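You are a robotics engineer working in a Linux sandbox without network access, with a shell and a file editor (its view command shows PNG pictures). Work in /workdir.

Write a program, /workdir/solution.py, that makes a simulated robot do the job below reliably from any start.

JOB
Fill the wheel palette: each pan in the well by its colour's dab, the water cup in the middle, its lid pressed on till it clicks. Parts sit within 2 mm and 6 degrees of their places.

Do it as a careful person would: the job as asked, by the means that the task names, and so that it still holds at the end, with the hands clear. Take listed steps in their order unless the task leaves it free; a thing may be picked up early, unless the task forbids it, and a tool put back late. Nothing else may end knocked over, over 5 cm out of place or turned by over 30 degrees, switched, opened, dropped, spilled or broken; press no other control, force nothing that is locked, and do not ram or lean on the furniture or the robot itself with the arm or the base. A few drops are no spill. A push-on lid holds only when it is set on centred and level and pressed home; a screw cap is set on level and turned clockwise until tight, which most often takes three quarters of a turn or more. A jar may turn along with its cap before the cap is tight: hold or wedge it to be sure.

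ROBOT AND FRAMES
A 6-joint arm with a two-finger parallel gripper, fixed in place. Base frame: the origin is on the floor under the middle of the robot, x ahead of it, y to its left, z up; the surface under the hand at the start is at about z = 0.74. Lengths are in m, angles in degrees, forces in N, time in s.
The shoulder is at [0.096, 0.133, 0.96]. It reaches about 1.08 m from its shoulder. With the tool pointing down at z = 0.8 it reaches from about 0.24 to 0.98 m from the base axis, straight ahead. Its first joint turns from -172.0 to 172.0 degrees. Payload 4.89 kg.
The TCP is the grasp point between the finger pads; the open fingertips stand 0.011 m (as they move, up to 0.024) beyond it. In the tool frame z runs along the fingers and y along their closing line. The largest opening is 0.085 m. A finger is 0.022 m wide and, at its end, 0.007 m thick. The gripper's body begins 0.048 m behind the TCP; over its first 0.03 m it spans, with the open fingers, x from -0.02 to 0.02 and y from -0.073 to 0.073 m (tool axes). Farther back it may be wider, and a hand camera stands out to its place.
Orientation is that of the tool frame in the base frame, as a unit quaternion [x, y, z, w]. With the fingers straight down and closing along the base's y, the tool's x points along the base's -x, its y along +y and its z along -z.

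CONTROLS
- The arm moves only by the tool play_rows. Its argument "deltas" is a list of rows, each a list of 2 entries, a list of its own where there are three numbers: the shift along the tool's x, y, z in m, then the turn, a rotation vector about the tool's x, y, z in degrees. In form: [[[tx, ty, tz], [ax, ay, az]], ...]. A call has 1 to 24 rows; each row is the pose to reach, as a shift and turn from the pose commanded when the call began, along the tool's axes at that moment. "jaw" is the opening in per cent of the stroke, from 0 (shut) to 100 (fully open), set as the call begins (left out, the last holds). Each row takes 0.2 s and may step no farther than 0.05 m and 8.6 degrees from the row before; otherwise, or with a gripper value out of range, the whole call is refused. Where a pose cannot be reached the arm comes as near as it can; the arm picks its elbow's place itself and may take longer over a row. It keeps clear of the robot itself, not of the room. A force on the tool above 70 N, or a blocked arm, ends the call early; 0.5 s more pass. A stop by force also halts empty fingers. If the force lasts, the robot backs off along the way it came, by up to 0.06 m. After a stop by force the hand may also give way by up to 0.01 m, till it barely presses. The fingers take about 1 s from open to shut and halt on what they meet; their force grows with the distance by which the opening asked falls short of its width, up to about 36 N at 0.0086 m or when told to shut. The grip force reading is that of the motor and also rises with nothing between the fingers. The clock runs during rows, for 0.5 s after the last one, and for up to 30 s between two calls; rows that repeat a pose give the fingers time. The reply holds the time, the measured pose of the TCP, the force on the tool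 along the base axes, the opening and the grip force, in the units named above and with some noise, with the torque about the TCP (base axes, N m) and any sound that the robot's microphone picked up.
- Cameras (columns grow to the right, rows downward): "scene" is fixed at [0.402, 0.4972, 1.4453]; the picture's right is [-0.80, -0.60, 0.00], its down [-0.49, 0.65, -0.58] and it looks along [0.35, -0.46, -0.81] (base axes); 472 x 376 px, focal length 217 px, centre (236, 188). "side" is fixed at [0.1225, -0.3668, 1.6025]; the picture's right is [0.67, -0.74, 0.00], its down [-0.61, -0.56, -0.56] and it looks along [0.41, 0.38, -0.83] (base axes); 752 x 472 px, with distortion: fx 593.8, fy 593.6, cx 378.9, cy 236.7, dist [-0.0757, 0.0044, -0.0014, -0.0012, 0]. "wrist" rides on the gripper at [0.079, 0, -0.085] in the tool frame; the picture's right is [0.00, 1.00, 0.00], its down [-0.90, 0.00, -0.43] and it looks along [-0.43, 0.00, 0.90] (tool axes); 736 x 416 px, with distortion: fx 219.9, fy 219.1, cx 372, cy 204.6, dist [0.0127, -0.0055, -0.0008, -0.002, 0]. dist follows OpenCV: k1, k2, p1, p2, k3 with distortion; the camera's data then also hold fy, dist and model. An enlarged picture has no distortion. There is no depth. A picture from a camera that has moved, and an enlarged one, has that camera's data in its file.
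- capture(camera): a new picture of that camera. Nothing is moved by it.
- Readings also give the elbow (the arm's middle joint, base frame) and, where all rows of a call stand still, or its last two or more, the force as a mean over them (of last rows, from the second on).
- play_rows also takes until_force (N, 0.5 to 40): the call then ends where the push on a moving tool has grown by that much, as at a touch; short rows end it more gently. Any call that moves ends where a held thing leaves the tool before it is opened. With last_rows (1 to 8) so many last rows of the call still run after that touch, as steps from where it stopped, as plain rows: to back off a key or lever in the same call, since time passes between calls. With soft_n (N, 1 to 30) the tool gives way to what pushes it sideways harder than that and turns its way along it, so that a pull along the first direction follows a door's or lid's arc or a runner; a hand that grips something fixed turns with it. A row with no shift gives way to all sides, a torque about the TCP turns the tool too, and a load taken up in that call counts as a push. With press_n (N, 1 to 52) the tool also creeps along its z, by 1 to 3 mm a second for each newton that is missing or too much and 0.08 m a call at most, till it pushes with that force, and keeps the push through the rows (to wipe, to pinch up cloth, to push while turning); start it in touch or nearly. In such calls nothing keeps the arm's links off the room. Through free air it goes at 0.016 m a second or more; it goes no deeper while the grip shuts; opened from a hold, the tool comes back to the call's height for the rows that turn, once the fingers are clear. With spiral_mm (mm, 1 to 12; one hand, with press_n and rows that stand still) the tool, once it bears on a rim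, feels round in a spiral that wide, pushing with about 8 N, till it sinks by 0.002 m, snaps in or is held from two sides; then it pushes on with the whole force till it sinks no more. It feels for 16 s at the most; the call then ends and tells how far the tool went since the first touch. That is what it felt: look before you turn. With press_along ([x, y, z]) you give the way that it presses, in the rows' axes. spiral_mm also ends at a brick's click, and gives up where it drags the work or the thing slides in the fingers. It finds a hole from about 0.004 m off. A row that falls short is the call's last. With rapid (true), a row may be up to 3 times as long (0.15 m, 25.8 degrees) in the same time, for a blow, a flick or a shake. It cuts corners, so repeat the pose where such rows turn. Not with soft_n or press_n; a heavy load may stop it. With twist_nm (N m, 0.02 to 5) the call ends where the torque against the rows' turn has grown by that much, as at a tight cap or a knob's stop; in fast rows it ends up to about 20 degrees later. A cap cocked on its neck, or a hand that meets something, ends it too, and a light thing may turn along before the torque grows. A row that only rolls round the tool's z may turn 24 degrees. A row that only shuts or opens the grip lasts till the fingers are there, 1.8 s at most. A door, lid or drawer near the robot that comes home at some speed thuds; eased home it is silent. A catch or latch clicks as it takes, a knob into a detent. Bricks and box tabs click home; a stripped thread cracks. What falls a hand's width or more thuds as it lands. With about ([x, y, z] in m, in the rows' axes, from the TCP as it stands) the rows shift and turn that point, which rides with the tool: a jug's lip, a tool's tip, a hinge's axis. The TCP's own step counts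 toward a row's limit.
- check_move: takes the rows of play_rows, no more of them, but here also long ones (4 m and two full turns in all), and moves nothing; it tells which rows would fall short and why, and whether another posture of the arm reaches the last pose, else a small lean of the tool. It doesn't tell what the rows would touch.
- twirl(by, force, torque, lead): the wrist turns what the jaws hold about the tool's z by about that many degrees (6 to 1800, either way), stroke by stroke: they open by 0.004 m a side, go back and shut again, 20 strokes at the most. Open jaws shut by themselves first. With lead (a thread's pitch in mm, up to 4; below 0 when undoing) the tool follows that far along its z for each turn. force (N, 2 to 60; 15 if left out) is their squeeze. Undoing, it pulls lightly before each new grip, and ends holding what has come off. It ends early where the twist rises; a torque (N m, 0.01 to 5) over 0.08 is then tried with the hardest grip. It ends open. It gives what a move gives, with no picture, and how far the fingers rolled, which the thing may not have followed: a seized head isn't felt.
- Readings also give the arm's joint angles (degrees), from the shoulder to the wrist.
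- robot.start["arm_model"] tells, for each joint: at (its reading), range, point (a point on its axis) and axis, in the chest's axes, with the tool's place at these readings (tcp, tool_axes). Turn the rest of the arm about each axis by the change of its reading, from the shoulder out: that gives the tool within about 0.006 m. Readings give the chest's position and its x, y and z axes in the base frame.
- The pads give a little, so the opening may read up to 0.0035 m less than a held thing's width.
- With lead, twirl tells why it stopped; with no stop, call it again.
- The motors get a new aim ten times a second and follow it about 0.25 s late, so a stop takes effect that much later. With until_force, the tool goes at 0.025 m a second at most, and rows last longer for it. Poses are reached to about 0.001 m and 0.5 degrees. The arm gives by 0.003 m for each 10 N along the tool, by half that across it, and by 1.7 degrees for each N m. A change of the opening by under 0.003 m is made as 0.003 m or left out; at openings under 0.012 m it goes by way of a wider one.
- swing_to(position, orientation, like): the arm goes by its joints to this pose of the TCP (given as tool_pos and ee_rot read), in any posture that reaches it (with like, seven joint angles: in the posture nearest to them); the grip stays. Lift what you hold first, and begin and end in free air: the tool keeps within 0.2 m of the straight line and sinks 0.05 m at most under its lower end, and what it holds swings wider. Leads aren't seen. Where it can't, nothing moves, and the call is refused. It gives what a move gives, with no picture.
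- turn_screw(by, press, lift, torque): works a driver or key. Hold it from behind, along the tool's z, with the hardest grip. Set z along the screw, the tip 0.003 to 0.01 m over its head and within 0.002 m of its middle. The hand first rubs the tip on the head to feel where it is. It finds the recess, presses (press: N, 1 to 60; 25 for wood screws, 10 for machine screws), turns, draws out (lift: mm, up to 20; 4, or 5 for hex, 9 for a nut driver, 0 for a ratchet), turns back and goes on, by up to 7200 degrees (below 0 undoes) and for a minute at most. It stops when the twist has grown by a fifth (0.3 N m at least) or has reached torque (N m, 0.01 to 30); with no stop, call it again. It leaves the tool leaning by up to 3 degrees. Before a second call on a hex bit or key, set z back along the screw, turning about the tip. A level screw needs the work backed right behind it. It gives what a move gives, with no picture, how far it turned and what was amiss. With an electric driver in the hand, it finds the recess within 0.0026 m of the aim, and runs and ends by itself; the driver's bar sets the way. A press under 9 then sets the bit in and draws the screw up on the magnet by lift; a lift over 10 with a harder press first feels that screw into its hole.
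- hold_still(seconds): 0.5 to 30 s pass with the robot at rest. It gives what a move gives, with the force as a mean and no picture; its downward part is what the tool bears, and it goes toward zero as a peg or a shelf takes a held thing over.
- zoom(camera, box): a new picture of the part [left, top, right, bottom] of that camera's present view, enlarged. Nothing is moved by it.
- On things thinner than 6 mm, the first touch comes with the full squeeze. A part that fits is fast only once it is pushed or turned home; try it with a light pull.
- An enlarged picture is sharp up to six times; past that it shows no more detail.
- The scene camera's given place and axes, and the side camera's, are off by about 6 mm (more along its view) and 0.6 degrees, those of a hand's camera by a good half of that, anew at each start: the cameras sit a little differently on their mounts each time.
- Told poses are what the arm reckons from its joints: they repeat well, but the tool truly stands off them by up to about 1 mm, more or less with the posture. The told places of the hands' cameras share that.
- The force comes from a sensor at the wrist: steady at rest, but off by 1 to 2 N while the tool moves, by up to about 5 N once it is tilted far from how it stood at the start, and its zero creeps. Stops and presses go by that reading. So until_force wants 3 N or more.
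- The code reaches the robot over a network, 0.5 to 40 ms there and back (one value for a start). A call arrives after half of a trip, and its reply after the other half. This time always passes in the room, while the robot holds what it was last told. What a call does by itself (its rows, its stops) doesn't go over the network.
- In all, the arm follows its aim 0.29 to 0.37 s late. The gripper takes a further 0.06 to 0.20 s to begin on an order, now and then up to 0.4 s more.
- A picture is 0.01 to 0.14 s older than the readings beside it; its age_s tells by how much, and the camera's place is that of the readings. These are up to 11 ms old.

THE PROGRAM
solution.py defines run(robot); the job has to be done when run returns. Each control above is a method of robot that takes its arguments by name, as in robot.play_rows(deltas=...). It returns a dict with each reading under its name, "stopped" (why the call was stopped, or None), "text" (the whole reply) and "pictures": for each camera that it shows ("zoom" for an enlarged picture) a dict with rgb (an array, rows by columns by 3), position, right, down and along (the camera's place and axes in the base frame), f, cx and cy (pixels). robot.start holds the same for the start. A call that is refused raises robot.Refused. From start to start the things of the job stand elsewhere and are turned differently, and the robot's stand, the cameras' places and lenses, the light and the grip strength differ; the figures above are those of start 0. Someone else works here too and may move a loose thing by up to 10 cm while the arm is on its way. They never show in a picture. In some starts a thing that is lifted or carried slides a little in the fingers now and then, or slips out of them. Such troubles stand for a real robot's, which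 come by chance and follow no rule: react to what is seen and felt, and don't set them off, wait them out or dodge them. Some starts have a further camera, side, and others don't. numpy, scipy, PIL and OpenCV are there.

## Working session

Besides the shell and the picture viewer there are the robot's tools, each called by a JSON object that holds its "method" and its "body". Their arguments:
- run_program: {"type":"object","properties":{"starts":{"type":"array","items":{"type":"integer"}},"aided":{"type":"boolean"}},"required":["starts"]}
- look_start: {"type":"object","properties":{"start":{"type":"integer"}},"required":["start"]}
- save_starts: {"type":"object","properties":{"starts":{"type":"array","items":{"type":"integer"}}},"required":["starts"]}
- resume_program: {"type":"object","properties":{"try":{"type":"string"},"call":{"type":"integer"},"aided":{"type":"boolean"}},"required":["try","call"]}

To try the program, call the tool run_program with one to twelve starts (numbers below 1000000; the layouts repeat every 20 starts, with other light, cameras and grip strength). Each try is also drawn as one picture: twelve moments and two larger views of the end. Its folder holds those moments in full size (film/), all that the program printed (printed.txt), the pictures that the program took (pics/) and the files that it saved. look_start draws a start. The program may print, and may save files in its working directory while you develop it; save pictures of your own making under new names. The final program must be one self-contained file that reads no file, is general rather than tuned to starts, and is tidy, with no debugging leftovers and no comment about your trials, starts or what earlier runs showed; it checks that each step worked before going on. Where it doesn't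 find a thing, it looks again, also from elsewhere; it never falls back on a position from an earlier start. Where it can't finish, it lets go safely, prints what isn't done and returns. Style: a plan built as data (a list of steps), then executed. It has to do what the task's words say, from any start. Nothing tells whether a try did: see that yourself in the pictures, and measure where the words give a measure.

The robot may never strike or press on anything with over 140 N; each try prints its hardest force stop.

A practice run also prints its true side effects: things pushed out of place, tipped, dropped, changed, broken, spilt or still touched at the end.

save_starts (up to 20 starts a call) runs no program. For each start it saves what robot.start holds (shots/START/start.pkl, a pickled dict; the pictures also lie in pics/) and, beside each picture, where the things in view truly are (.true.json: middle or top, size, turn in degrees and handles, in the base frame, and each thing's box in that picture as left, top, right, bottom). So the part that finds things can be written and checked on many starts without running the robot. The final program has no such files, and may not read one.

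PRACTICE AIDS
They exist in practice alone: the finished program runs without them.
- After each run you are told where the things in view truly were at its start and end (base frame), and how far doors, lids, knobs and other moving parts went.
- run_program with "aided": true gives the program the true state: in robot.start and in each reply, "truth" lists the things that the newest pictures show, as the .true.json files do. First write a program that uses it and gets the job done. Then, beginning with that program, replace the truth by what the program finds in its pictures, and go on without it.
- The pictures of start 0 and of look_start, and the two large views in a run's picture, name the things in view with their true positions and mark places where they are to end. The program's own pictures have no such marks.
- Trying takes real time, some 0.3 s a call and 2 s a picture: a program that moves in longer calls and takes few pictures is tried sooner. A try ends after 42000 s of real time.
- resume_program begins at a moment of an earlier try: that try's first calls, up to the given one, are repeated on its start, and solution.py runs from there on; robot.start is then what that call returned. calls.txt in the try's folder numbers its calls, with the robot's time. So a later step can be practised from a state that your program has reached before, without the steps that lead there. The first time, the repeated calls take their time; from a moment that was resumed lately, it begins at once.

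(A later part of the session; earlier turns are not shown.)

```bash
cd /workdir && ls && wc -l src/*.py && cat src/00_head.py src/10_geometry.py src/20_view.py
```

```text
R.pkl
base.py
cal.pkl
cal0.npy
dev.py
devlib.py
eng.py
exp
fit0.py
fit1.py
fit2.py
fit3.py
geo.py
hand.py
kin.py
lying.py
old
pics
probes.py
pv.pkl
runs
sets.py
shots
solution.py
src
start0
t1.py
t10.py
t11.py
t12.py
t13.py
t14.py
t15.py
t16.py
t17.py
t18.py
t2.py
t3.py
t4.py
t5.py
t6.py
t7.py
t8.py
t9.py
t_lid.py
t_lying.py
t_stray.py
v
   40 src/00_head.py
   54 src/10_geometry.py
  214 src/20_view.py
   95 src/30_palette.py
   99 src/35_parts.py
  129 src/37_overturned.py
  141 src/40_arm.py
   76 src/50_scene.py
  194 src/52_finder.py
  335 src/54_job.py
   53 src/60_plan.py
   78 src/90_dev.py
 1508 total
"""Fills the wheel palette: nine pans by their dabs, the water cup in the middle, its lid on.

Everything is found with the wrist camera, which is first calibrated on the palette itself.
A pose is a 4 x 4 matrix in the base frame; a thing's origin is the middle of its top.
"""
from collections import Counter
from contextlib import suppress
from copy import copy
from dataclasses import dataclass
from itertools import islice, product
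from typing import Callable

import cv2
import numpy as np
from numpy.linalg import inv, norm
from scipy.ndimage import gaussian_filter1d
from scipy.optimize import least_squares, linear_sum_assignment
from scipy.spatial.transform import Rotation

MM = 0.001
DEG = np.pi / 180
AHEAD, LEFT, UP = np.eye(3)
DOWNWARD = np.diag([-1.0, 1.0, -1.0, 1.0])

TABLE_Z = 0.74
BOARD_SIZE = (240 * MM, 620 * MM, 8 * MM)
PALETTE_RADIUS, PALETTE_HEIGHT = 97 * MM, 12 * MM
PALETTE_Z = TABLE_Z + BOARD_SIZE[2] + PALETTE_HEIGHT
WELL_SIZE, WELL_DEPTH = (31.7 * MM, 20.7 * MM), 4 * MM
WELL_CIRCLE, DAB_CIRCLE, MIDDLE_WELL_RADIUS = 62 * MM, 88 * MM, 22.5 * MM

PAINTS = {"yellow": (225, 185, 45), "orange": (215, 105, 35), "red": (190, 40, 40),
          "blue": (65, 90, 180), "teal": (45, 150, 155), "green": (60, 140, 60),
          "brown": (125, 80, 55), "pink": (235, 140, 180), "purple": (120, 75, 170)}


class Setback(Exception):
    """An attempt didn't work; the step may be tried again."""


# ---------------------------------------------------------------- geometry

def frame(position=(0, 0, 0), turn=(0, 0, 0)):
    """A 4 x 4 pose from a position and a rotation vector in radians."""
    pose = np.eye(4)
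    pose[:3, :3] = cv2.Rodrigues(np.array(turn, float))[0]
    pose[:3, 3] = position
    return pose


def spin(degrees, axis=UP):
    return frame(turn=np.radians(degrees) * np.asarray(axis, float))


def raised(pose, height):
    return frame(height * UP) @ pose


def twist(pose):
    """Position and rotation vector of a pose, as six numbers."""
    return np.r_[pose[:3, 3], Rotation.from_matrix(pose[:3, :3]).as_rotvec()]


def carry(pose, points):
    return np.asarray(points, float) @ pose[:3, :3].T + pose[:3, 3]


def heading(pose):
    return np.degrees(np.arctan2(pose[1, 0], pose[0, 0]))


def tilt(pose):
    """Degrees between a pose's z axis and straight up."""
    return np.degrees(np.arccos(np.clip(pose[2, 2], -1, 1)))


def levelled(pose):
    return frame(pose[:3, 3]) @ spin(heading(pose))


def hand_pose(position, yaw=0.0, pitch=0.0, roll=0.0):
    """The tool pointing down; at yaw 0 its camera is on the robot's side, and pitch lifts the camera."""
    return frame(position) @ spin(yaw) @ spin(roll, AHEAD) @ spin(pitch, LEFT) @ DOWNWARD


def wrap(degrees, period=360.0):
    return (degrees + period / 2) % period - period / 2


def apart(a, b):
    """Distance of two poses as seen from above."""
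    return float(np.hypot(*(a[:2, 3] - b[:2, 3])))


# ---------------------------------------------------------------- pictures and outline fitting

class View:
    """An enlarged wrist picture; `mount` corrects the camera's told place."""

    def __init__(self, picture, mount):
        self.rgb = np.asarray(picture["rgb"], np.float32)
        self.white = self.rgb.min(axis=2)
        axes = np.column_stack([picture["right"], picture["down"], picture["along"]])
        self.told = frame(picture["position"], Rotation.from_matrix(axes).as_rotvec())
        self.camera = self.told @ mount
        self.focal = picture["f"]
        self.centre = np.array([picture["cx"], picture["cy"]]) - 0.5
        self.size = np.array(self.rgb.shape[1::-1])
        self.hidden = np.zeros(self.white.shape, np.uint8)

    def project(self, points):
        local = (np.asarray(points) - self.camera[:3, 3]) @ self.camera[:3, :3]
        return local[..., :2] / np.maximum(local[..., 2:], 1e-3) * self.focal + self.centre

    def without(self, bodies, margin=2 * MM):
        """The same view with what some convex bodies cover marked as hidden."""
        view = copy(self)
        view.hidden = self.hidden.copy()
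        for points in bodies:
            hull = cv2.convexHull(np.clip(self.project(points), -9999, 9999).astype(np.int32))
            cv2.fillConvexPoly(view.hidden, hull, 1)
            cv2.polylines(view.hidden, [hull], True, 1, 1 + int(2 * margin * self.focal / 0.1))
        return view

    def shows(self, pixels, margin=3):
        inside = np.all((pixels > margin) & (pixels < self.size - 1 - margin), axis=-1)
        cells = np.clip(pixels, 0, self.size - 1).astype(int)
        return inside & (self.hidden[cells[..., 1], cells[..., 0]] == 0)

    def on_plane(self, pixels, z):
        flat = (np.asarray(pixels, float) - self.centre) / self.focal
        rays = np.concatenate([flat, np.ones_like(flat[..., :1])], axis=-1) @ self.camera[:3, :3].T
        return self.camera[:3, 3] + rays * (z - self.camera[2, 3]) / np.minimum(rays[..., 2:], -0.3)

    def pixels_per_metre(self, point):
        return self.focal / max(0.02, (point - self.camera[:3, 3]) @ self.camera[:3, 2])

    def colours(self, points):
        return sample(self.rgb, self.project(points)[None])[0]


class Plan:
    """A view redrawn as from straight above, for things at height z, one millimetre to the pixel."""

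    def __init__(self, view, z):
        field = view.on_plane(np.array([[0, 0], [1, 0], [0, 1], [1, 1]]) * view.size, z)
        self.origin = np.r_[field[:, :2].min(axis=0), z]
        shape = ((field[:, :2].max(axis=0) - self.origin[:2]) / MM).astype(int)
        pixels = view.project(self.place(np.stack(np.indices(shape), axis=-1)))
        blur = 0.5 * MM * view.pixels_per_metre(view.on_plane(view.size / 2, z))
        self.rgb = sample(cv2.GaussianBlur(view.rgb, (0, 0), blur), pixels)
        self.shown = view.shows(pixels, 1)

    def place(self, cells):
        cells = np.asarray(cells, float)
        return self.origin + MM * np.concatenate([cells, np.zeros_like(cells[..., :1])], axis=-1)

    def discs(self, inner, outer, step, least):
        """Places, best first, where the log brightness steps by `step` between two radii all round."""
        image = np.log(np.where(self.shown, self.rgb.min(axis=2) + 8, np.nan)).astype(np.float32)
        pad = int(outer / MM) + 2
        padded = np.pad(image, pad, constant_values=np.nan)
        votes = np.zeros_like(image)
        for angle in np.arange(32) * np.pi / 16:
            rings = []
            for radius in (inner, outer):
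                row, column = pad + np.round(radius / MM * np.array([np.cos(angle), np.sin(angle)])).astype(int)
                rings.append(padded[row:row + image.shape[0], column:column + image.shape[1]])
            votes += np.nan_to_num(np.clip((rings[1] - rings[0]) / step, -1, 1)) / 32
        votes = cv2.GaussianBlur(votes, (0, 0), 0.4 * (outer - inner) / MM / 2)
        found = []
        while votes.max() > least and len(found) < 4:
            cell = np.unravel_index(votes.argmax(), votes.shape)
            found.append((self.place(cell), float(votes[cell])))
            cv2.circle(votes, (int(cell[1]), int(cell[0])), int(outer / MM), 0, -1)
        return found

    def patches(self):
        """Pose and colour of each evenly coloured oblong that has about the size of a pan's paint."""
        image = np.log(self.rgb + 20)
        slope = norm(np.dstack([cv2.Sobel(image, -1, 1, 0), cv2.Sobel(image, -1, 0, 1)]), axis=2) / 8
        _, labels, stats, _ = cv2.connectedComponentsWithStats(np.uint8((slope < 0.04) & self.shown), connectivity=4)
        found = []
        for label in np.flatnonzero((stats[:, 4] > 30) & (stats[:, 4] < 750)):
            core = labels == label
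            colour = np.median(self.rgb[core], axis=0)
            near = cv2.dilate(np.uint8(core), np.ones((9, 9))) > 0
            cells = np.argwhere(near)[norm(image[near] - np.log(colour + 20), axis=1) < 0.25]
            if np.ptp(colour) < 0.2 * colour.max() or not self.shown[near].all():
                continue
            middle, sides, angle = cv2.minAreaRect(cells.astype(np.float32))
            if 18 < max(sides) < 35 and 8 < min(sides) < 22 and len(cells) > 0.75 * np.prod(sides):
                found.append((frame(self.place(middle)) @ spin(angle + 90 * (sides[0] < sides[1])), colour))
        return found


def triangulate(sightings):
    """The point nearest to the sight lines from each view through the pose that it gave."""
    matrix, vector = np.zeros((3, 3)), np.zeros(3)
    for view, pose in sightings:
        ray = pose[:3, 3] - view.camera[:3, 3]
        across = np.eye(3) - np.outer(ray, ray) / (ray @ ray)
        matrix, vector = matrix + across, vector + across @ pose[:3, 3]
    return np.linalg.solve(matrix, vector)


def sample(image, pixels):
    pixels = pixels.astype(np.float32)
    return cv2.remap(image, pixels[..., 0], pixels[..., 1], cv2.INTER_LINEAR,
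                     borderMode=cv2.BORDER_REPLICATE)


def circle(radius, rise, z=0.0, count=60):
    """Outline rows: a point, its outward normal, and +1 or -1 for brighter or darker outside."""
    angle = np.arange(count) * 2 * np.pi / count
    outward = np.column_stack([np.cos(angle), np.sin(angle), np.zeros(count)])
    return np.column_stack([outward * radius + z * UP, outward, np.full(count, rise)])


def rectangle(length, width, rise, corner=2.5 * MM):
    rows = []
    for side in (1, -1):
        for x in np.linspace(corner - length / 2, length / 2 - corner, round(length / (3 * MM))):
            rows.append([x, side * width / 2, 0, 0, side, 0, rise])
        for y in np.linspace(corner - width / 2, width / 2 - corner, round(width / (3 * MM))):
            rows.append([side * length / 2, y, 0, side, 0, 0, rise])
    return np.array(rows)


def corners(length, width, z=0.0):
    return np.array([[1, 1, 0], [-1, 1, 0], [-1, -1, 0], [1, -1, 0]]) * (length / 2, width / 2, 0) + z * UP


def moved(rows, pose):
    return np.column_stack([carry(pose, rows[:, :3]), rows[:, 3:6] @ pose[:3, :3].T, rows[:, 6]])


def facing(rows, eye):
    """Cosine between each outline point's normal and its way to the eye."""
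    way = eye - rows[:, :3]
    return (way * rows[:, 3:6]).sum(axis=1) / norm(way, axis=1)


def find_edges(view, image, rows, pose, reach):
    """Looks for the strongest brightness step across each outline point, within reach.

    Returns which points have one, its pixel and direction, and how many points are in view.
    """
    points = carry(pose, rows[:, :3])
    outward = rows[:, 3:6] @ pose[:3, :3].T
    pixels = view.project(points)
    along = view.project(points + 1e-4 * np.cross(outward, pose[:3, 2])) - pixels
    along /= norm(along, axis=1, keepdims=True) + 1e-12
    across = along[:, ::-1] * [-1, 1]
    across *= np.sign((across * (view.project(points + 1e-4 * outward) - pixels)).sum(axis=1))[:, None]
    span = np.ceil(max(2.0, reach * view.pixels_per_metre(pose[:3, 3]))) + 2
    offsets = np.arange(-span, span + 0.1, 0.5)
    line = pixels[:, None] + across[:, None] * offsets[None, :, None]
    profile = np.mean([sample(image, line + k * along[:, None]) for k in range(-2, 3)], axis=0)
    slope = 2 * rows[:, 6:] * gaussian_filter1d(profile, 1.5, axis=1, order=1)
    best = slope[:, 4:-4].argmax(axis=1) + 4
    before, peak, after = (slope[np.arange(len(rows)), best + k] for k in (-1, 0, 1))
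    fraction = 0.25 * (before - after) / np.minimum(before - 2 * peak + after, -1e-9)
    edges = pixels + across * (offsets[best] + np.clip(fraction, -0.5, 0.5))[:, None]
    shown = view.shows(pixels)
    found = shown & (peak > 1.5) & (peak >= before) & (peak >= after)
    return found, edges[found], across[found], int(shown.sum())


def fit_outline(views, outline, pose, reaches, spread, images=None):
    """Moves a pose till outline(eye) lies on the views' edges, searching `reaches` mm in turn.

    `spread` tells how far it may stray: mm along and degrees about its own axes. Several views may
    each be a little out. Returns the pose and the share of the outline that lies on edges.
    """
    images = images or [view.white for view in views]
    slack = [0.3 * MM if len(views) > 1 else 1e-6] * 2 * len(views)
    prior = 1 / np.r_[np.array(spread) * [MM, MM, MM, DEG, DEG, DEG], slack] ** 2
    scale = np.mean([view.pixels_per_metre(pose[:3, 3]) for view in views])
    state = np.zeros(len(prior))

    def posed(values):
        common = pose @ frame(values[:3], values[3:6])
        return [frame(view.camera[:3, :2] @ shift) @ common for view, shift in zip(views, values[6:].reshape(-1, 2))]

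    def misfit(values, edges):
        return np.concatenate([((view.project(carry(own, points)) - pixels) * across).sum(axis=1)
                               for view, own, (points, pixels, across, _) in zip(views, posed(values), edges)])

    for reach in np.array(reaches) * MM:
        edges = []
        for view, own, image in zip(views, posed(state), images):
            rows = outline(carry(inv(own), view.camera[:3, 3]))
            found, *rest = find_edges(view, image, rows, own, reach)
            edges.append((rows[found, :3], *rest))
        if sum(len(edge[0]) for edge in edges) < 8:
            return pose, 0.0
        error = misfit(state, edges)
        slopes = np.column_stack([(misfit(state + 1e-6 * unit, edges) - error) / 1e-6 for unit in np.eye(len(state))])
        for soft in np.maximum(0.5, reach * scale * np.array([0.6, 0.35, 0.2, 0.12])):
            weight = 20 * len(views) / len(error) / (soft ** 2 + error ** 2)
            state = state - np.linalg.solve(slopes.T @ (slopes * weight[:, None]) + np.diag(prior),
                                            slopes.T @ (weight * error) + prior * state)
            error = misfit(state, edges)
    close = np.abs(error) < max(1.0, 0.25 * MM * scale)
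    return pose @ frame(state[:3], state[3:6]), close.sum() / sum(edge[3] for edge in edges)
```

```bash
cd /workdir && cat src/30_palette.py src/35_parts.py
```

```text
# ---------------------------------------------------------------- the palette

WELLS = [spin(40 * k) @ frame((WELL_CIRCLE, 0, 0)) for k in range(9)]
DABS = [spin(40 * k) @ frame((DAB_CIRCLE, 0, 0)) for k in range(9)]
WELL_EDGES = [moved(rectangle(*WELL_SIZE, 1), well) for well in WELLS]
MIDDLE_EDGE = circle(MIDDLE_WELL_RADIUS, 1, count=40)
PALETTE_EDGES = np.vstack(WELL_EDGES + [MIDDLE_EDGE])
WELL_LINES = [line - depth * UP for depth in (0, WELL_DEPTH)
              for line in [MIDDLE_EDGE[:, :3]] + [carry(well, corners(*WELL_SIZE)) for well in WELLS]]


def paint_of(colour, white):
    """Hue in degrees, log strength and paleness of a colour; a white sheen changes only the last."""
    red, green, blue = light = (np.asarray(colour) / white) ** 2.2
    return np.array([np.degrees(np.arctan2(0.866 * (green - blue), red - (green + blue) / 2)),
                     np.log(np.ptp(light) + 1e-3), light.min()])


def unlikeness(a, b):
    """Under about 1 for the same paint."""
    return float(norm([wrap(a[0] - b[0]) / 7, (a[1] - b[1]) / 0.9, max(0, abs(a[2] - b[2]) - 0.15) / 0.22]))


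def spot_palette(view):
    """The rough pose of a bright disc with a ring of nine dabs that lies wholly in view, or None."""
    for place, _ in Plan(view, PALETTE_Z).discs(PALETTE_RADIUS - 3 * MM, PALETTE_RADIUS + 5 * MM, -0.3, 0.5):
        ring = circle(DAB_CIRCLE, 0, count=180)[:, :3]
        if view.shows(view.project(ring + place)).all():
            white = view.colours(ring + place).min(axis=1)
            wave = -np.mean(white * np.exp(9j * np.arctan2(ring[:, 1], ring[:, 0]))) / white.mean()
            if abs(wave) > 0.1:
                return frame(place) @ spin(np.degrees(np.angle(wave)) / 9)
    return None


def read_dabs(views, palette):
    """The paint of each dab, in the order of WELLS."""
    paints = []
    for dab in DABS:
        spots = carry(palette @ dab, np.outer([-4, 0, 4], [0, MM, 0]))
        beside = carry(palette @ dab, [[-5 * MM, 22 * MM, 0], [-5 * MM, -22 * MM, 0]])
        colours = [np.median(view.colours(spots), axis=0) / view.colours(beside).mean()
                   for view in views if view.shows(view.project(spots)).all()]
        if not colours:
            raise Setback("a dab is out of view")
        paints.append(paint_of(np.median(colours, axis=0), 1.0))
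    return paints


def trace_dabs(views, palette):
    """Outline rows of the dabs, which mark the palette's pose when its wells are full."""
    rows = np.vstack([moved(rectangle(24 * MM, 9 * MM, 1, corner=3.5 * MM), dab @ spin(90)) for dab in DABS])
    places = np.full((len(views), len(rows), 3), np.nan)
    for place, view in zip(places, views):
        found, pixels, _, _ = find_edges(view, view.white, rows, palette, 3 * MM)
        place[found] = carry(inv(palette), view.on_plane(pixels, palette[2, 3]))
    offsets = ((places - rows[:, :3]) * rows[:, 3:6]).sum(axis=2)
    seen = np.isfinite(offsets).sum(axis=0) >= 3
    rows, offsets = rows[seen], offsets[:, seen]
    rows[:, :3] += np.nanmedian(offsets, axis=0)[:, None] * rows[:, 3:6]
    return rows[np.nanstd(offsets, axis=0) < 0.4 * MM]


def calibrate(views, guess):
    """The camera's mount correction and the palette's pose that agree best with all views."""
    mount, palette, marks = np.eye(4), guess, PALETTE_EDGES[::5, :3]
    for reaches, spread in (((6, 4, 2, 1, 0.7), (8, 8, 8, 2, 2, 3)), ((0.7, 0.5), (3, 3, 3, 2, 2, 2))):
        seen = []
        for view in views:
            view.camera = view.told @ mount
            pose, share = fit_outline([view], lambda eye: PALETTE_EDGES, palette, reaches, spread)
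            if share > 0.6:
                seen.append((view, view.project(carry(pose, marks))))
        if len(seen) < len(views) - 1:
            raise Setback("the palette's wells don't show well enough")

        def unpack(values):
            return frame(values[:3], values[3:6]), levelled(guess) @ frame(values[6:9], (0, 0, values[9]))

        def misfit(values):
            correction, pose = unpack(values)
            for view, _ in seen:
                view.camera = view.told @ correction
            return np.concatenate([(view.project(carry(pose, marks)) - pixels).ravel() for view, pixels in seen])

        best = least_squares(misfit, np.zeros(10), x_scale=MM, loss="soft_l1")
        mount, palette = unpack(best.x)
    note("calibration", len(seen), twist(mount), np.percentile(np.abs(best.fun), [50, 90, 100]))
    if np.percentile(np.abs(best.fun), 90) > 2.5:
        raise Setback("the views of the palette disagree")
    for view in views:
        view.camera = view.told @ mount
    return mount, palette


# ---------------------------------------------------------------- the parts

@dataclass(frozen=True)
class Shape:
    """A box or an upright cylinder below its origin."""
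    size: tuple
    round: bool = False
    grip_depth: float = 0.0
    balance_depth: float = 0.0
    outline: Callable = None

    def middle(self, pose):
        return pose @ frame(-self.size[2] / 2 * UP)

    def standing(self, pose):
        """A pose with the same middle, but upright."""
        return raised(levelled(self.middle(pose)), self.size[2] / 2)

    def sides(self):
        """For each way to take it by its sides: the turn about its z, the width held and the span across."""
        if self.round:
            return [(turn, *self.size[:2]) for turn in range(0, 360, 15)]
        return [(90 * k, self.size[1 - k % 2], self.size[k % 2]) for k in range(4)]

    def rim(self, z):
        if self.round:
            return circle(self.size[0] / 2, 0, z, count=16)[:, :3]
        return np.array(list(product((-0.5, 0, 0.5), (-0.5, 0, 0.5), [0]))) * self.size + z * UP

    def foot(self):
        return self.rim(-self.size[2])

    def hull(self):
        return np.vstack([self.rim(0), self.foot()])

    def distance(self, pose, points):
        """From the surface to the nearest of the points; below zero if one is inside."""
        local = np.abs(carry(inv(pose), points) + self.size[2] / 2 * UP)
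        if self.round:
            local = np.column_stack([np.hypot(local[:, 0], local[:, 1]), np.zeros(len(local)), local[:, 2]])
        beyond = local - np.array(self.size) / 2
        return float((norm(np.maximum(beyond, 0), axis=1) + np.minimum(beyond.max(axis=1), 0)).min())


PAINT_EDGE = rectangle(28.5 * MM, 17.5 * MM, 1)
PAN_INSIDE = rectangle(29 * MM, 18 * MM, 1)
CUP_INSIDE = circle(19 * MM, 1)
LID_TOP, LID_FOOT = circle(25 * MM, 1, -0.5 * MM), circle(25 * MM, 1, -12 * MM)


def lid_outline(eye):
    return np.vstack([LID_TOP[facing(LID_TOP, eye) < 0], LID_FOOT[facing(LID_FOOT, eye) > 0]])


PAN = Shape((31 * MM, 20 * MM, 12 * MM), False, 6.5 * MM, 6 * MM, lambda eye: PAN_INSIDE)
CUP = Shape((44 * MM, 44 * MM, 40 * MM), True, 22 * MM, 23 * MM, lambda eye: CUP_INSIDE)
LID = Shape((50 * MM, 50 * MM, 12 * MM), True, 8 * MM, 4 * MM, lid_outline)
SHAPES = {**{paint: PAN for paint in PAINTS}, "cup": CUP, "lid": LID}
LID_THICKNESS = 2 * MM

TABLE = Shape((3.0, 3.0, 0.5))
BOARD = Shape(BOARD_SIZE)
PALETTE = Shape((2 * PALETTE_RADIUS, 2 * PALETTE_RADIUS, PALETTE_HEIGHT), True)
LEAFLET = Shape((0.66, 0.6, 0.1))
LEAFLET_BY_BOARD = frame((0.14, 0, -BOARD_SIZE[2])) @ spin(-54, LEFT)


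def sight_pans(view, z, paints, painted):
    """The rough pose of the best match in a view for each paint; painted(pose) tells mere pictures."""
    best = {}
    for pose, colour in Plan(view, z).patches():
        if painted(pose):
            continue
        across = PAN_INSIDE[:, None, :3] + PAN_INSIDE[:, None, 3:6] * np.linspace(-2.5, 3, 12)[:, None] * MM
        white = np.percentile(sample(view.white, view.project(carry(pose, across))).max(axis=1), 70)
        paint = paint_of(colour, 1.08 * white)
        cost, name = min((unlikeness(paint, dab), name) for name, dab in paints.items())
        if cost < best.get(name, (1.4,))[0]:
            best[name] = (cost, pose)
    return {name: pose for name, (_, pose) in best.items()}


def sight_round(view, z, name):
    """The rough pose of the cup (a white ring round a grey hollow) or of the lid (a black disc)."""
    look = (16.5 * MM, 20.5 * MM, 0.35, 0.7) if name == "cup" else (21 * MM, 32 * MM, 0.5, 0.58)
    return {name: frame(place) for place, _ in Plan(view, z).discs(*look)[:1]}


def fit_part(shape, views, guess):
    """The exact pose of a part in close views, and the share of its outline that they bear out."""
    if shape is PAN:
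        middle = carry(guess, rectangle(12 * MM, 6 * MM, 0)[:, :3])
        images = [np.minimum(150 * norm(np.log((view.rgb + 20) / (np.median(view.colours(middle), axis=0) + 20)),
                                        axis=2), 90) for view in views]
        guess, _ = fit_outline(views, lambda eye: PAINT_EDGE, guess, (6, 4, 3, 2, 1), (8, 8, 8, 20, 20, 15), images)
        return fit_outline(views, shape.outline, guess, (1, 0.6, 0.4), (3, 3, 3, 10, 10, 5))
    return fit_outline(views, shape.outline, guess, (6, 4, 3, 2, 1, 0.6), (8, 8, 8, 15, 15, 0.01))
```

```bash
cd /workdir && cat src/37_overturned.py src/40_arm.py
```

```text
# ---------------------------------------------------------------- parts that lie any way up

DIRECTIONS = 12
RANDOM = np.random.default_rng(0)


class Clues:
    """The sharp edges in a view that are neither hidden nor on the known lines."""

    def __init__(self, view, lines):
        self.view, self.scale = view, view.pixels_per_metre(view.on_plane(view.size / 2, PALETTE_Z))
        self.unclear = view.hidden.copy()
        for line in lines:
            cv2.polylines(self.unclear, [np.int32(16 * np.clip(view.project(line), -999, 9999))], True, 1,
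                          int(2 + 1.5 * MM * self.scale), shift=4)
        images = (cv2.GaussianBlur(1000 * np.log(view.rgb + 50), (0, 0), blur) for blur in (1.0, 2.5))
        fine, coarse = (cv2.Sobel(image, -1, 1, 0) + 1j * cv2.Sobel(image, -1, 0, 1) for image in images)
        edges = cv2.Canny(np.int16(fine.real), np.int16(fine.imag), 64, 128, L2gradient=True)
        sharp = norm(fine, axis=2) > 1.25 * norm(coarse, axis=2) + 20
        self.cells = np.nonzero(edges * sharp * (self.unclear == 0))
        self.slant = np.angle((fine[self.cells] ** 2).sum(axis=1))
        self.distances = np.array([self.distance_map(k * 360 / DIRECTIONS) for k in range(DIRECTIONS)])

    def distance_map(self, slant):
        """How far each pixel is from an edge of about that slant; NaN where it can't be told."""
        blank = np.ones_like(self.unclear)
        blank[self.cells] = np.abs(wrap(np.degrees(self.slant) - slant)) > 40
        return np.where(self.unclear, np.nan, cv2.distanceTransform(blank, cv2.DIST_L2, 3))

    def likely_places(self, count):
        """Places drawn at random from where the edges run in several directions, as round a small thing."""
        sums = np.zeros((*self.unclear.shape, 3), np.float32)
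        sums[self.cells] = np.column_stack([np.ones(len(self.slant)), np.cos(self.slant), np.sin(self.slant)])
        sums = cv2.GaussianBlur(sums, (0, 0), 12 * MM * self.scale).astype(float)
        weights = np.clip(sums[..., 0] - np.hypot(sums[..., 1], sums[..., 2]), 1e-3, 0.03) ** 2
        cells = np.unravel_index(RANDOM.choice(weights.size, count, p=weights.ravel() / weights.sum()), weights.shape)
        return self.view.on_plane(np.column_stack(cells[::-1]), PALETTE_Z)[:, :2]


def creases(shape):
    """Points on a shape's edges, about its centre, and the normals of the two faces that meet at each."""
    half = np.array(shape.size) / 2 - 0.3 * MM
    ring = circle(half[0], 0, count=20)[:, :3] if shape.round else corners(*2 * half[:2])
    sides = np.roll(ring, -1, axis=0) - ring
    normals = np.cross(sides, UP) / norm(sides, axis=1, keepdims=True)
    rows = []
    for corner, side, normal, last in zip(ring, sides, normals, np.roll(normals, 1, axis=0)):
        for start, way, other in ((corner + half[2] * UP, side, UP), (corner - half[2] * UP, side, -UP),
                                  (corner - half[2] * UP, 2 * half[2] * UP, last)):
            count = max(1, round(norm(way) / (5.5 * MM)))
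            rows += [(start + way * (k + 0.5) / count, normal, other) for k in range(count)]
    return np.array(rows).transpose(1, 0, 2)


def silhouette_share(edges, clues, centres, turns, slack):
    """For many poses at once: how much of a shape's silhouettes lies on the clues, within `slack` pixels."""
    points, first, second = edges
    tangents = np.cross(first, second)
    tangents *= 1e-4 / norm(tangents, axis=1, keepdims=True)
    total, count = np.zeros((2, len(centres)))
    for clue in clues:
        eye = np.einsum("ni,nij->nj", clue.view.camera[:3, 3] - centres, turns)
        which, edge = np.nonzero((eye @ first.T > (points * first).sum(axis=1))
                                 != (eye @ second.T > (points * second).sum(axis=1)))
        places = centres[which] + np.einsum("nij,nj->ni", turns[which], points[edge])
        pixels = clue.view.project(places)
        along = clue.view.project(places + np.einsum("nij,nj->ni", turns[which], tangents[edge])) - pixels
        direction = np.round(np.arctan2(along[:, 0], -along[:, 1]) * DIRECTIONS / np.pi).astype(int) % DIRECTIONS
        column, row = np.clip(pixels + 0.5, 0, clue.view.size - 1).astype(int).T
        fit = np.nan_to_num(1 / (1 + (clue.distances[direction, row, column] / slack) ** 2), nan=0.4)
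        total += np.bincount(which, fit, len(centres))
        count += np.bincount(which, minlength=len(centres))
    return total / count


def match_silhouette(shape, clues, places):
    """Tries a shape any way up at each place and improves the best tries. Returns (share, pose), best first."""
    edges, count, scale = creases(shape), len(places), clues[0].scale
    lying = 90 * RANDOM.integers(0, 2, (count, 2)) + RANDOM.normal(0, 1, (count, 2)) * RANDOM.choice((0, 30), (count, 1))
    turns = Rotation.from_euler("xyz", np.c_[lying, RANDOM.uniform(0, 360, count)], degrees=True).as_matrix()
    centres = np.c_[places, RANDOM.uniform(TABLE_Z, PALETTE_Z + 10 * MM, count) + (turns[:, 2] @ edges[0].T).max(axis=1)]
    shares = np.concatenate([silhouette_share(edges, clues, centres[batch], turns[batch], 3 * MM * scale)
                             for batch in np.array_split(np.arange(count), 8)])
    for keep, slack in zip(np.geomspace(800, 50, 16).astype(int), np.geomspace(3 * MM * scale, 1.4, 16)):
        best, brood = np.argsort(-shares)[:keep], 6400 // keep
        steps = RANDOM.normal(0, slack / scale, (keep, brood, 6)) * np.linspace(0, 0.8, brood)[:, None]
        centres = (centres[best, None] + steps[..., :3]).reshape(-1, 3)
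        turns = (Rotation.from_rotvec(steps[..., 3:].reshape(-1, 3) / (0.4 * norm(shape.size))).as_matrix()
                 @ np.repeat(turns[best], brood, axis=0))
        shares = silhouette_share(edges, clues, centres, turns, slack).reshape(keep, brood)
        winners = np.arange(keep) * brood + shares.argmax(axis=1)
        centres, turns, shares = centres[winners], turns[winners], shares.max(axis=1)
    return [(shares[k], frame(centres[k], Rotation.from_matrix(turns[k]).as_rotvec()) @ frame(shape.size[2] / 2 * UP))
            for k in np.argsort(-shares)]


def mouth_sign(shape, views, pose):
    """Above zero if the top end is open or painted, below if it is plain; weighed by how well it shows."""
    sign = 0.0
    for view in views:
        eye = carry(inv(pose), view.camera[:3, 3])
        squareness = eye[2] / norm(eye)
        if squareness > 0.1:
            if shape.round:
                rim, within = (np.log(view.colours(carry(pose, circle(shape.size[0] / 2 - inset, 0)[:, :3])).mean(axis=1) + 5)
                               for inset in (1.4 * MM, 4.6 * MM))
                contrast = np.mean(np.abs(rim - within))
            else:
                colours = view.colours(carry(pose, rectangle(20 * MM, 10 * MM, 0)[:, :3]))
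                contrast = np.median(np.ptp(colours, axis=1) / colours.max(axis=1))
            note("mouth", round(squareness, 2), round(float(contrast), 2))
            sign += squareness ** 2 * np.clip(contrast / 0.2 - 1, -1, 1)
    return sign


def right_way_round(shape, views, pose):
    """Tells a part's top from its underside: a pan's paint and the cup's hollow are on top, the lid's is below."""
    other = pose @ frame(-shape.size[2] * UP) @ spin(180, AHEAD)
    on_top = mouth_sign(shape, views, pose) > mouth_sign(shape, views, other)
    return pose if on_top != (shape is LID) else other


def landing_cost(shape, span, degrees):
    """How far from upright a part ends, and how hard it falls, when it is let go at a tilt."""
    limits = np.degrees(np.arctan2(span / 2, [shape.size[2] - shape.balance_depth, -shape.balance_depth]))
    quarters = np.searchsorted(limits, degrees)
    return 10 * quarters + abs(degrees - 90 * quarters) / 12 + 12 * (np.abs(limits - degrees).min() < 7)


# ---------------------------------------------------------------- the arm and its camera

STROKE = 85 * MM
CAMERA_ON_TOOL = frame((0.079, 0, -0.085)) @ spin(-25.5, LEFT) @ spin(90)
ROWS_PER_CALL = 24
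FINGER = MM * np.array([(x, out * (7 + 0.55 * max(0, rise - 8)), -rise) for x, out, rise in
                        product(np.linspace(-11, 11, 5), (0, 1), (0, 4, 8, 14, 20, 28, 36, 48, 60))])
HAND_BODY = MM * np.array([*product((-20, 0, 20), np.linspace(-73, 73, 9), (-48, -78)),
                           *product((60, 80, 100), (-30, 0, 30), [-70]),
                           *product((-50, 0, 50), (-50, 0, 50), (-110, -160, -220))])


def fingertip(opening):
    """How far the fingertips stand beyond the TCP at an opening."""
    return MM * np.interp(opening / MM, [0, 18, 30, 42, 51, 62, 74, 85],
                          [23.7, 23.9, 23.2, 21.8, 20.4, 18.2, 14.8, 10.6])


def fingers(opening):
    """Points on the surface of each finger, in the tool frame; they thicken towards their roots."""
    return (FINGER + (0, opening / 2, fingertip(opening))) * [[[1, 1, 1]], [[1, -1, 1]]]


def hand(*openings):
    return np.vstack([HAND_BODY] + [finger for opening in openings for finger in fingers(opening)])


def back(pose, distance):
    """A tool pose drawn back along the fingers."""
    return pose @ frame((0, 0, -distance))


class Arm:
    """Moves in base-frame poses, and keeps track of the commanded pose that rows start from."""

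    def __init__(self, robot):
        self.robot = robot
        self.lens = robot.start["pictures"]["wrist"]
        self.mount = np.eye(4)
        self.clicks = self.knocks = 0
        self.read(robot.start)
        self.aim = self.pose

    def read(self, reply):
        self.pose = frame(reply["tool_pos"], Rotation.from_quat(reply["ee_rot"]).as_rotvec())
        self.opening = reply["grip_width"]
        self.force = np.array(reply.get("mean force", reply["wrist_force"]))
        self.stopped = reply["stopped"]
        self.clicks += any(sound in str(reply.get("heard", "")) for sound in ("snap", "click"))
        if any(words in str(self.stopped) for words in ("passed its", "blocked")):
            self.knocks += 1
            self.aim = self.pose
            raise Setback("the arm has met something")

    def play(self, poses, opening=None, **options):
        if opening is not None:
            options["jaw"] = float(np.clip(100 * opening / STROKE, 0, 100))
        try:
            self.read(self.robot.play_rows(deltas=self.rows(poses), **options))
        except self.robot.Refused as refusal:
            raise Setback(f"a move was refused ({refusal})") from refusal

    def rows(self, poses):
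        steps = [twist(inv(self.aim) @ pose) for pose in poses]
        return [[step[:3].tolist(), np.degrees(step[3:]).tolist()] for step in steps]

    def move(self, *goals, step=35 * MM, pressing=False, **options):
        """Goes through the goals in straight lines. Returns False if something ended the move."""
        poses, start = [], self.aim
        for goal in goals:
            way = twist(inv(start) @ goal)
            count = int(max(1, np.ceil(norm(way[:3]) / step), np.ceil(norm(way[3:]) / (8 * DEG))))
            poses += [start @ frame(way[:3] * k / count, way[3:] * k / count) for k in range(1, count + 1)]
            start = goal
        poses += [start] * (3 if pressing else 2)
        for first in range(0, len(poses), ROWS_PER_CALL):
            part = poses[first:first + ROWS_PER_CALL]
            self.play(part, **options)
            if self.stopped or (not pressing and norm(self.pose[:3, 3] - part[-1][:3, 3]) > 6 * MM):
                self.aim = self.pose
                return False
            drift = (0 if pressing else 0.4) * twist(inv(part[-1]) @ self.pose)
            self.aim = part[-1] @ frame(drift[:3], drift[3:])
        return True

    def set_jaws(self, opening):
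        self.play([self.aim] * 5, opening)

    def rub(self, push, radius):
        """Traces a small spiral and comes back to its middle, bearing down lightly."""
        rows = np.arange(1, ROWS_PER_CALL + 1)
        way = radius * np.interp(rows, (0, 14, 22, 24), (0, 1, 1, 0)) * np.exp(0.75j * rows)
        self.play([self.aim @ frame((point.real, point.imag, 0)) for point in way], press_n=push)
        self.aim = self.pose

    def feel_round(self, push, radius):
        """Bears down on a rim and spirals till the tool sinks."""
        self.play([self.aim] * 4, press_n=push, spiral_mm=radius / MM)
        self.aim = self.pose

    def travel(self, goal, height, **options):
        """Rises to a height, crosses, and comes down on the goal."""
        height = max(height, goal[2, 3])
        here, above = self.aim.copy(), goal.copy()
        here[2, 3], above[2, 3] = max(height, here[2, 3]), height
        goals = [pose for pose, end in ((here, self.aim), (above, goal)) if pose[2, 3] > end[2, 3] + MM]
        if abs(heading(goal @ DOWNWARD) - heading(self.aim @ DOWNWARD)) > 150:
            halfway = (here[:3, 3] + above[:3, 3]) / 2
            goals.insert(int(here[2, 3] > self.aim[2, 3] + MM), hand_pose(halfway))
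        return self.move(*goals, goal, **options)

    def home_in(self, goal, probes, tolerance):
        """Comes down on a goal again and again, till points on the tool stand true sideways."""
        for attempt in range(10):
            self.move(back(goal, 3 * MM), goal, step=3 * MM)
            error = norm((carry(self.pose, probes) - carry(goal, probes))[:, :2], axis=1).max()
            if error < tolerance * (1 + attempt / 6):
                return

    def reaches(self, goal):
        return "fall short" not in self.robot.check_move(deltas=self.rows([goal]))["text"]

    def look(self, point, magnify, mask=True):
        """An enlarged wrist picture with a point in its middle."""
        local = carry(inv(self.pose @ CAMERA_ON_TOOL @ self.mount), point)
        middle = np.array([self.lens["cx"], self.lens["cy"]]) + self.lens["f"] * local[:2] / local[2]
        return self.zoom(middle, magnify, mask)

    def look_ahead(self):
        """The widest enlarged picture that stays clear of the open fingers."""
        return self.zoom((self.lens["cx"], 0), 1.8)

    def zoom(self, middle, magnify, mask=True):
        size = np.array(np.shape(self.lens["rgb"])[1::-1])
        half = size / 2 / magnify
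        middle = np.clip(middle, half, size - half)
        reply = self.robot.zoom(camera="wrist", box=np.r_[middle - half, middle + half].tolist())
        view = View(reply["pictures"]["zoom"], self.mount)
        return view.without(carry(self.pose, fingers(self.opening))) if mask else view
```

```bash
cd /workdir && cat src/50_scene.py src/52_finder.py
```

```text
# ---------------------------------------------------------------- what is known of the scene

class Scene:
    """Loose parts have `places` in the base frame; `seats` and `seated` are in the palette's frame."""

    def __init__(self):
        self.palette = self.board = self.dab_edges = None
        self.paints, self.seats = {}, {}
        self.places, self.seated = {}, {}
        self.done = set()

    def where(self, name):
        return self.palette @ self.seated[name] if name in self.seated else self.places.get(name)

    def hulls(self, names):
        return [carry(self.where(name), SHAPES[name].hull()) for name in names if self.where(name) is not None]

    def marks(self):
        """The palette's outline rows that no seated part covers."""
        covered = [self.seats[name][:2, 3] for name in self.seated]
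        return np.vstack([self.dab_edges] + [edges for edges in WELL_EDGES + [MIDDLE_EDGE] if all(
            norm(edges[:, :2].mean(axis=0) - middle) > 5 * MM for middle in covered)])

    def track_palette(self, view, guess=None):
        """Renews the palette's pose from a view; False if it isn't about where it was."""
        marks = self.marks()
        pose, share = fit_outline([view.without(self.hulls(self.seated), MM)], lambda eye: marks,
                                  self.palette if guess is None else guess,
                                  (4, 2.5, 1.5, 1, 0.6), (4, 4, 1, 0.2, 0.2, 3))
        note("track", twist(inv(self.palette) @ pose), share)
        if share > 0.6:
            self.palette = pose
        return share > 0.6

    def painted(self, pose):
        """Whether a patch of colour there would be a dab or a picture on the leaflet."""
        x, y = pose[:2, 3] - self.board[:2, 3]
        return (x > 0.145 and abs(y) < 0.3) or min(apart(pose, self.palette @ dab) for dab in DABS) < 6 * MM

    def sight(self, view, name, z):
        if name in PAINTS:
            return sight_pans(view, z, self.paints, self.painted)
        return sight_round(view, z, name)

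    def notice(self, view):
        """Notes where a wide view shows the loose parts, unless a better pose is known."""
        view, seen = view.without(self.hulls(self.seated)), {}
        for name in ("red", "cup", "lid"):
            seen.update(self.sight(view, name, self.board[2, 3] + SHAPES[name].size[2] - 2 * MM))
        for name, pose in seen.items():
            if name not in self.seated and (name not in self.places or apart(pose, self.places[name]) > 10 * MM):
                self.places[name] = pose
        return seen

    def clues(self, view, name):
        """The edges in a view that the palette and the other parts don't explain."""
        dabs = [carry(self.palette @ dab, corners(9 * MM, 22 * MM)) for dab in DABS]
        others = self.hulls(other for other in SHAPES if other != name)
        return Clues(view.without(dabs + others, 1.5 * MM), [carry(self.palette, line) for line in WELL_LINES])

    def room_for_hand(self, tool, openings, ignore, sunk=False):
        """The least distance from the hand to the things about and, unless sunk, to what they lie on."""
        points = carry(tool, hand(*openings))
        things = [(SHAPES[name], self.where(name)) for name in SHAPES if name not in ignore]
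        things.append((LEAFLET, self.board @ LEAFLET_BY_BOARD))
        floors = [(TABLE, raised(self.board, -BOARD_SIZE[2])), (BOARD, self.board), (PALETTE, self.palette)]
        return min([shape.distance(pose, points) for shape, pose in things if pose is not None]
                   + [shape.distance(pose, points) + 2 * MM for shape, pose in floors if not sunk])

    def in_seat(self, name, pose):
        seat = self.palette @ self.seats[name]
        turned = 0 if SHAPES[name].round else abs(wrap(heading(pose) - heading(seat), 180))
        note("seat", name, twist(inv(seat) @ pose), tilt(pose))
        return apart(pose, seat) < 1.6 * MM and -2.5 * MM < pose[2, 3] - seat[2, 3] < 1.4 * MM and max(tilt(pose), turned) < 4.5


# ---------------------------------------------------------------- looking

LOOKOUT_Z = 1.05
CLEAR_Z = PALETTE_Z + 0.07
LOOKOUTS = [(0.69, 0.03), (0.58, 0.03), (0.79, 0.03), (0.66, 0.22), (0.66, -0.18), (0.8, 0.2), (0.8, -0.16), (0.46, 0.03)]
SURVEY = [(-0.02, 0.21), (-0.02, -0.21), (0.06, 0.22), (0.06, 0), (0.06, -0.22), (-0.02, -0.4),
          (-0.14, -0.24), (-0.14, 0), (-0.14, 0.24), (-0.02, 0.38)]
SWEEPS = [(0, 0), (0.04, 0.22), (-0.13, 0.22), (-0.18, 0), (-0.13, -0.22), (0.04, -0.22), (0.08, 0), (0, -0.44)]
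CALIBRATION = [(0, 0, -0.02, 0.11), (0, 0, -0.13, 0), (0, 0, -0.02, -0.11), (75, 0, -0.02, 0), (0, -20, -0.02, 0),
               (0, 15, -0.02, 0), (-75, 0, -0.02, 0)]
THREE_SIDES = [(-0.1, 0, 0), (-0.02, 0.05, 0), (-0.02, -0.05, 0)]
OVERTURNED = 30


class Finder(Scene):
    """Takes the camera round to keep the scene up to date."""

    def __init__(self, robot):
        super().__init__()
        self.arm = Arm(robot)

    def go_to_look(self, tool):
        """Takes the open hand to a viewpoint, or as near to it as its reach and the leaflet allow."""
        leaflet, reach = self.board @ LEAFLET_BY_BOARD, np.interp(tool[2, 3], (CLEAR_Z, LOOKOUT_Z), (0.89, 0.83))
        while tool[0, 3] > 0.3 and (norm(tool[:2, 3] - (0.06, 0)) > reach
                                    or LEAFLET.distance(leaflet, carry(tool, hand(STROKE))) < 15 * MM):
            tool = frame(-0.01 * AHEAD) @ tool
        self.arm.travel(tool, CLEAR_Z, opening=STROKE)

    def views_of(self, point, height, magnify, yaw=0, shifts=THREE_SIDES):
        views = []
        for shift in shifts:
            self.go_to_look(hand_pose((*point[:2], height), yaw) @ frame(shift))
            views.append(self.arm.look(point, magnify))
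        return views

    def spot_palette(self):
        """Looks from place to place; yields each view of the palette with its rough pose."""
        first = [] if self.palette is None else [self.palette[:2, 3] - (0.01, 0)]
        for x, y in first + LOOKOUTS:
            self.arm.travel(hand_pose((x, y, LOOKOUT_Z)), LOOKOUT_Z, opening=STROKE)
            view = self.arm.look_ahead()
            rough = spot_palette(view)
            if rough is not None:
                yield view, rough

    def study_palette(self):
        """Finds the palette, calibrates the camera on it and reads which paint each well is for."""
        _, rough = next(self.spot_palette(), (None, None))
        if rough is None:
            raise Setback("the palette isn't in sight")
        views = []
        for yaw, pitch, *shift in CALIBRATION:
            self.arm.travel(hand_pose(rough[:3, 3], yaw, pitch) @ frame((*shift, -0.12)), CLEAR_Z + 0.03)
            views.append(self.arm.look(rough[:3, 3], 1.7))
        self.arm.mount, palette = calibrate(views, rough)
        dabs = read_dabs(views, palette)
        costs = [[unlikeness(paint_of(colour, 225), dab) for dab in dabs] for colour in PAINTS.values()]
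        for name, well in zip(PAINTS, linear_sum_assignment(costs)[1]):
            self.paints[name] = dabs[well]
            self.seats[name] = raised(WELLS[well], PAN.size[2] - WELL_DEPTH)
        self.seats["cup"] = frame((CUP.size[2] - WELL_DEPTH) * UP)
        self.seats["lid"] = raised(self.seats["cup"], LID_THICKNESS)
        self.palette, self.dab_edges = palette, trace_dabs(views, palette)
        self.board = frame(palette[:3, 3] + (5 * MM, 0, -PALETTE_HEIGHT))

    def refind_palette(self):
        """Finds a palette that may have been moved; its dabs tell which way round it stands."""
        for view, rough in self.spot_palette():
            dabs = read_dabs([view], rough)
            wells = {name: round(heading(self.seats[name]) / 40) for name in PAINTS}
            turn = min(range(9), key=lambda k: sum(
                min(3, unlikeness(self.paints[name], dabs[(well + k) % 9])) for name, well in wells.items()))
            rough[2, 3] = self.palette[2, 3]
            if self.track_palette(view, rough @ spin(40 * turn)):
                return
        raise Setback("the palette isn't in sight")

    def look_round(self, stations):
        for offset in stations:
            self.go_to_look(hand_pose((*self.board[:2, 3] + offset, LOOKOUT_Z)))
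            yield self.notice(self.arm.look_ahead())

    def survey(self):
        """Looks over both halves of the board."""
        list(self.look_round(SURVEY[:2]))

    def measure(self, name, guess):
        """The exact pose of a part near a guess, from three close views; None if it isn't there."""
        shape = SHAPES[name]
        yaw = 0 if shape.round else wrap(heading(guess), 180)
        for _ in range(3):
            point = guess[:3, 3]
            views = self.views_of(point, max(CLEAR_Z, point[2] + 0.06), 2.6 if shape.round else 3.4, yaw)
            seen = [(view, pose) for view in views if (pose := self.sight(view, name, point[2]).get(name)) is not None]
            if seen:
                start = seen[0][1].copy()
                if len(seen) > 1:
                    start[:3, 3] = triangulate(seen)
                pose, share = fit_part(shape, views, start)
                note("measure", name, len(seen), twist(pose), share, "dz", (pose[2, 3] - self.palette[2, 3]) / MM, tilt(pose))
                if share > 0.6 and -15 * MM < pose[2, 3] - self.palette[2, 3] < 60 * MM:
                    pose = levelled(pose) if tilt(pose) < 4.5 else pose
                    return right_way_round(shape, views, pose) if shape is LID else pose
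            guess = self.notice(self.arm.look(point, 1.4)).get(name)
            if guess is None:
                break
            yaw = wrap(yaw + 60, 180)
        return self.make_out(name, views, point)

    def make_out(self, name, views, point):
        """The pose of a part that lies overturned near a point; None if the views show none."""
        shape = SHAPES[name]
        places = point[:2] + RANDOM.uniform(-22 * MM, 22 * MM, (24000, 2))
        share, pose = match_silhouette(shape, [self.clues(view, name) for view in views], places)[0]
        note("make out", name, share, twist(shape.middle(pose)), tilt(pose))
        if share < 0.57:
            return None
        if 45 < tilt(pose) < 135:
            along_axis = wrap(np.degrees(np.arctan2(pose[1, 2], pose[0, 2])), 180)
            views = views + self.views_of(shape.middle(pose)[:3, 3], CLEAR_Z, 2.6, along_axis, [(0.03, 0, 0)])
        pose = right_way_round(shape, views, pose)
        return pose if tilt(pose) > OVERTURNED else None

    def sweep(self, name, place):
        """Yields what may be the part, any way up, within about a hand's length of a place."""
        shape, tried = SHAPES[name], []
        views = self.views_of(np.r_[place, self.board[2, 3]], CLEAR_Z + 0.07, 1.8)
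        sightings = [seen[name] for seen in map(self.notice, views) if name in seen]
        yield from sightings[:1]
        clues = [self.clues(view, name) for view in views]
        places = clues[0].likely_places(80000)
        places = places[np.all(places - self.board[:2, 3] < (0.145, 0.38), axis=1)]
        for share, pose in match_silhouette(shape, clues, places) if len(places) > 1000 else ():
            pose = shape.standing(pose)
            if share > 0.53 and len(tried) < 3 and all(apart(pose, other) > 20 * MM for other in tried):
                note("sweep", name, share, twist(pose))
                tried.append(pose)
                yield pose

    def guesses(self, name):
        """Yields places to look for a part, from where it was last outwards."""
        last = self.places.pop(name, None)
        if last is not None:
            last = SHAPES[name].standing(last) if tilt(last) > OVERTURNED else last
            yield last
            yield from self.sweep(name, last[:2, 3])
        yield from (seen[name] for seen in self.look_round(SURVEY) if name in seen)
        for offset in SWEEPS:
            yield from self.sweep(name, self.board[:2, 3] + offset)

    def find(self, name):
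        for guess in self.guesses(name):
            pose = self.measure(name, guess)
            if pose is not None:
                self.places[name] = pose
                return pose
        raise Setback("it isn't in sight")

    def sits(self, name):
        """Finds and measures a part, and tells whether it lies in its seat."""
        self.seated.pop(name, None)
        pose = self.find(name)
        if self.in_seat(name, pose):
            self.seated[name] = self.seats[name].copy()
            self.seated[name][:2, 3] = carry(inv(self.palette), pose[:3, 3])[:2]
        return name in self.seated

    def inspect(self):
        """Looks at everything that is done. What no longer sits in its seat is marked undone and returned."""
        views, amiss = self.views_of(self.palette[:3, 3], CLEAR_Z + 0.05, 1.8), []
        if not self.track_palette(views[0]):
            raise Setback("the palette has been moved")
        for name in reversed(list(self.seated)):
            expected, lid = self.where(name), self.where("lid")
            if name == "cup" and lid is not None and apart(lid, expected) < 30 * MM:
                continue
            pose, share = fit_part(SHAPES[name], views, expected)
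            note("inspect", name, share)
            if share > 0.6 and self.in_seat(name, pose):
                continue
            self.places[name], self.done = expected, self.done - {name}
            if self.sits(name):
                self.done.add(name)
            else:
                amiss.append(name)
        return amiss

    def check(self):
        amiss = self.inspect()
        if amiss:
            raise Setback("out of place: " + ", ".join(amiss))
```

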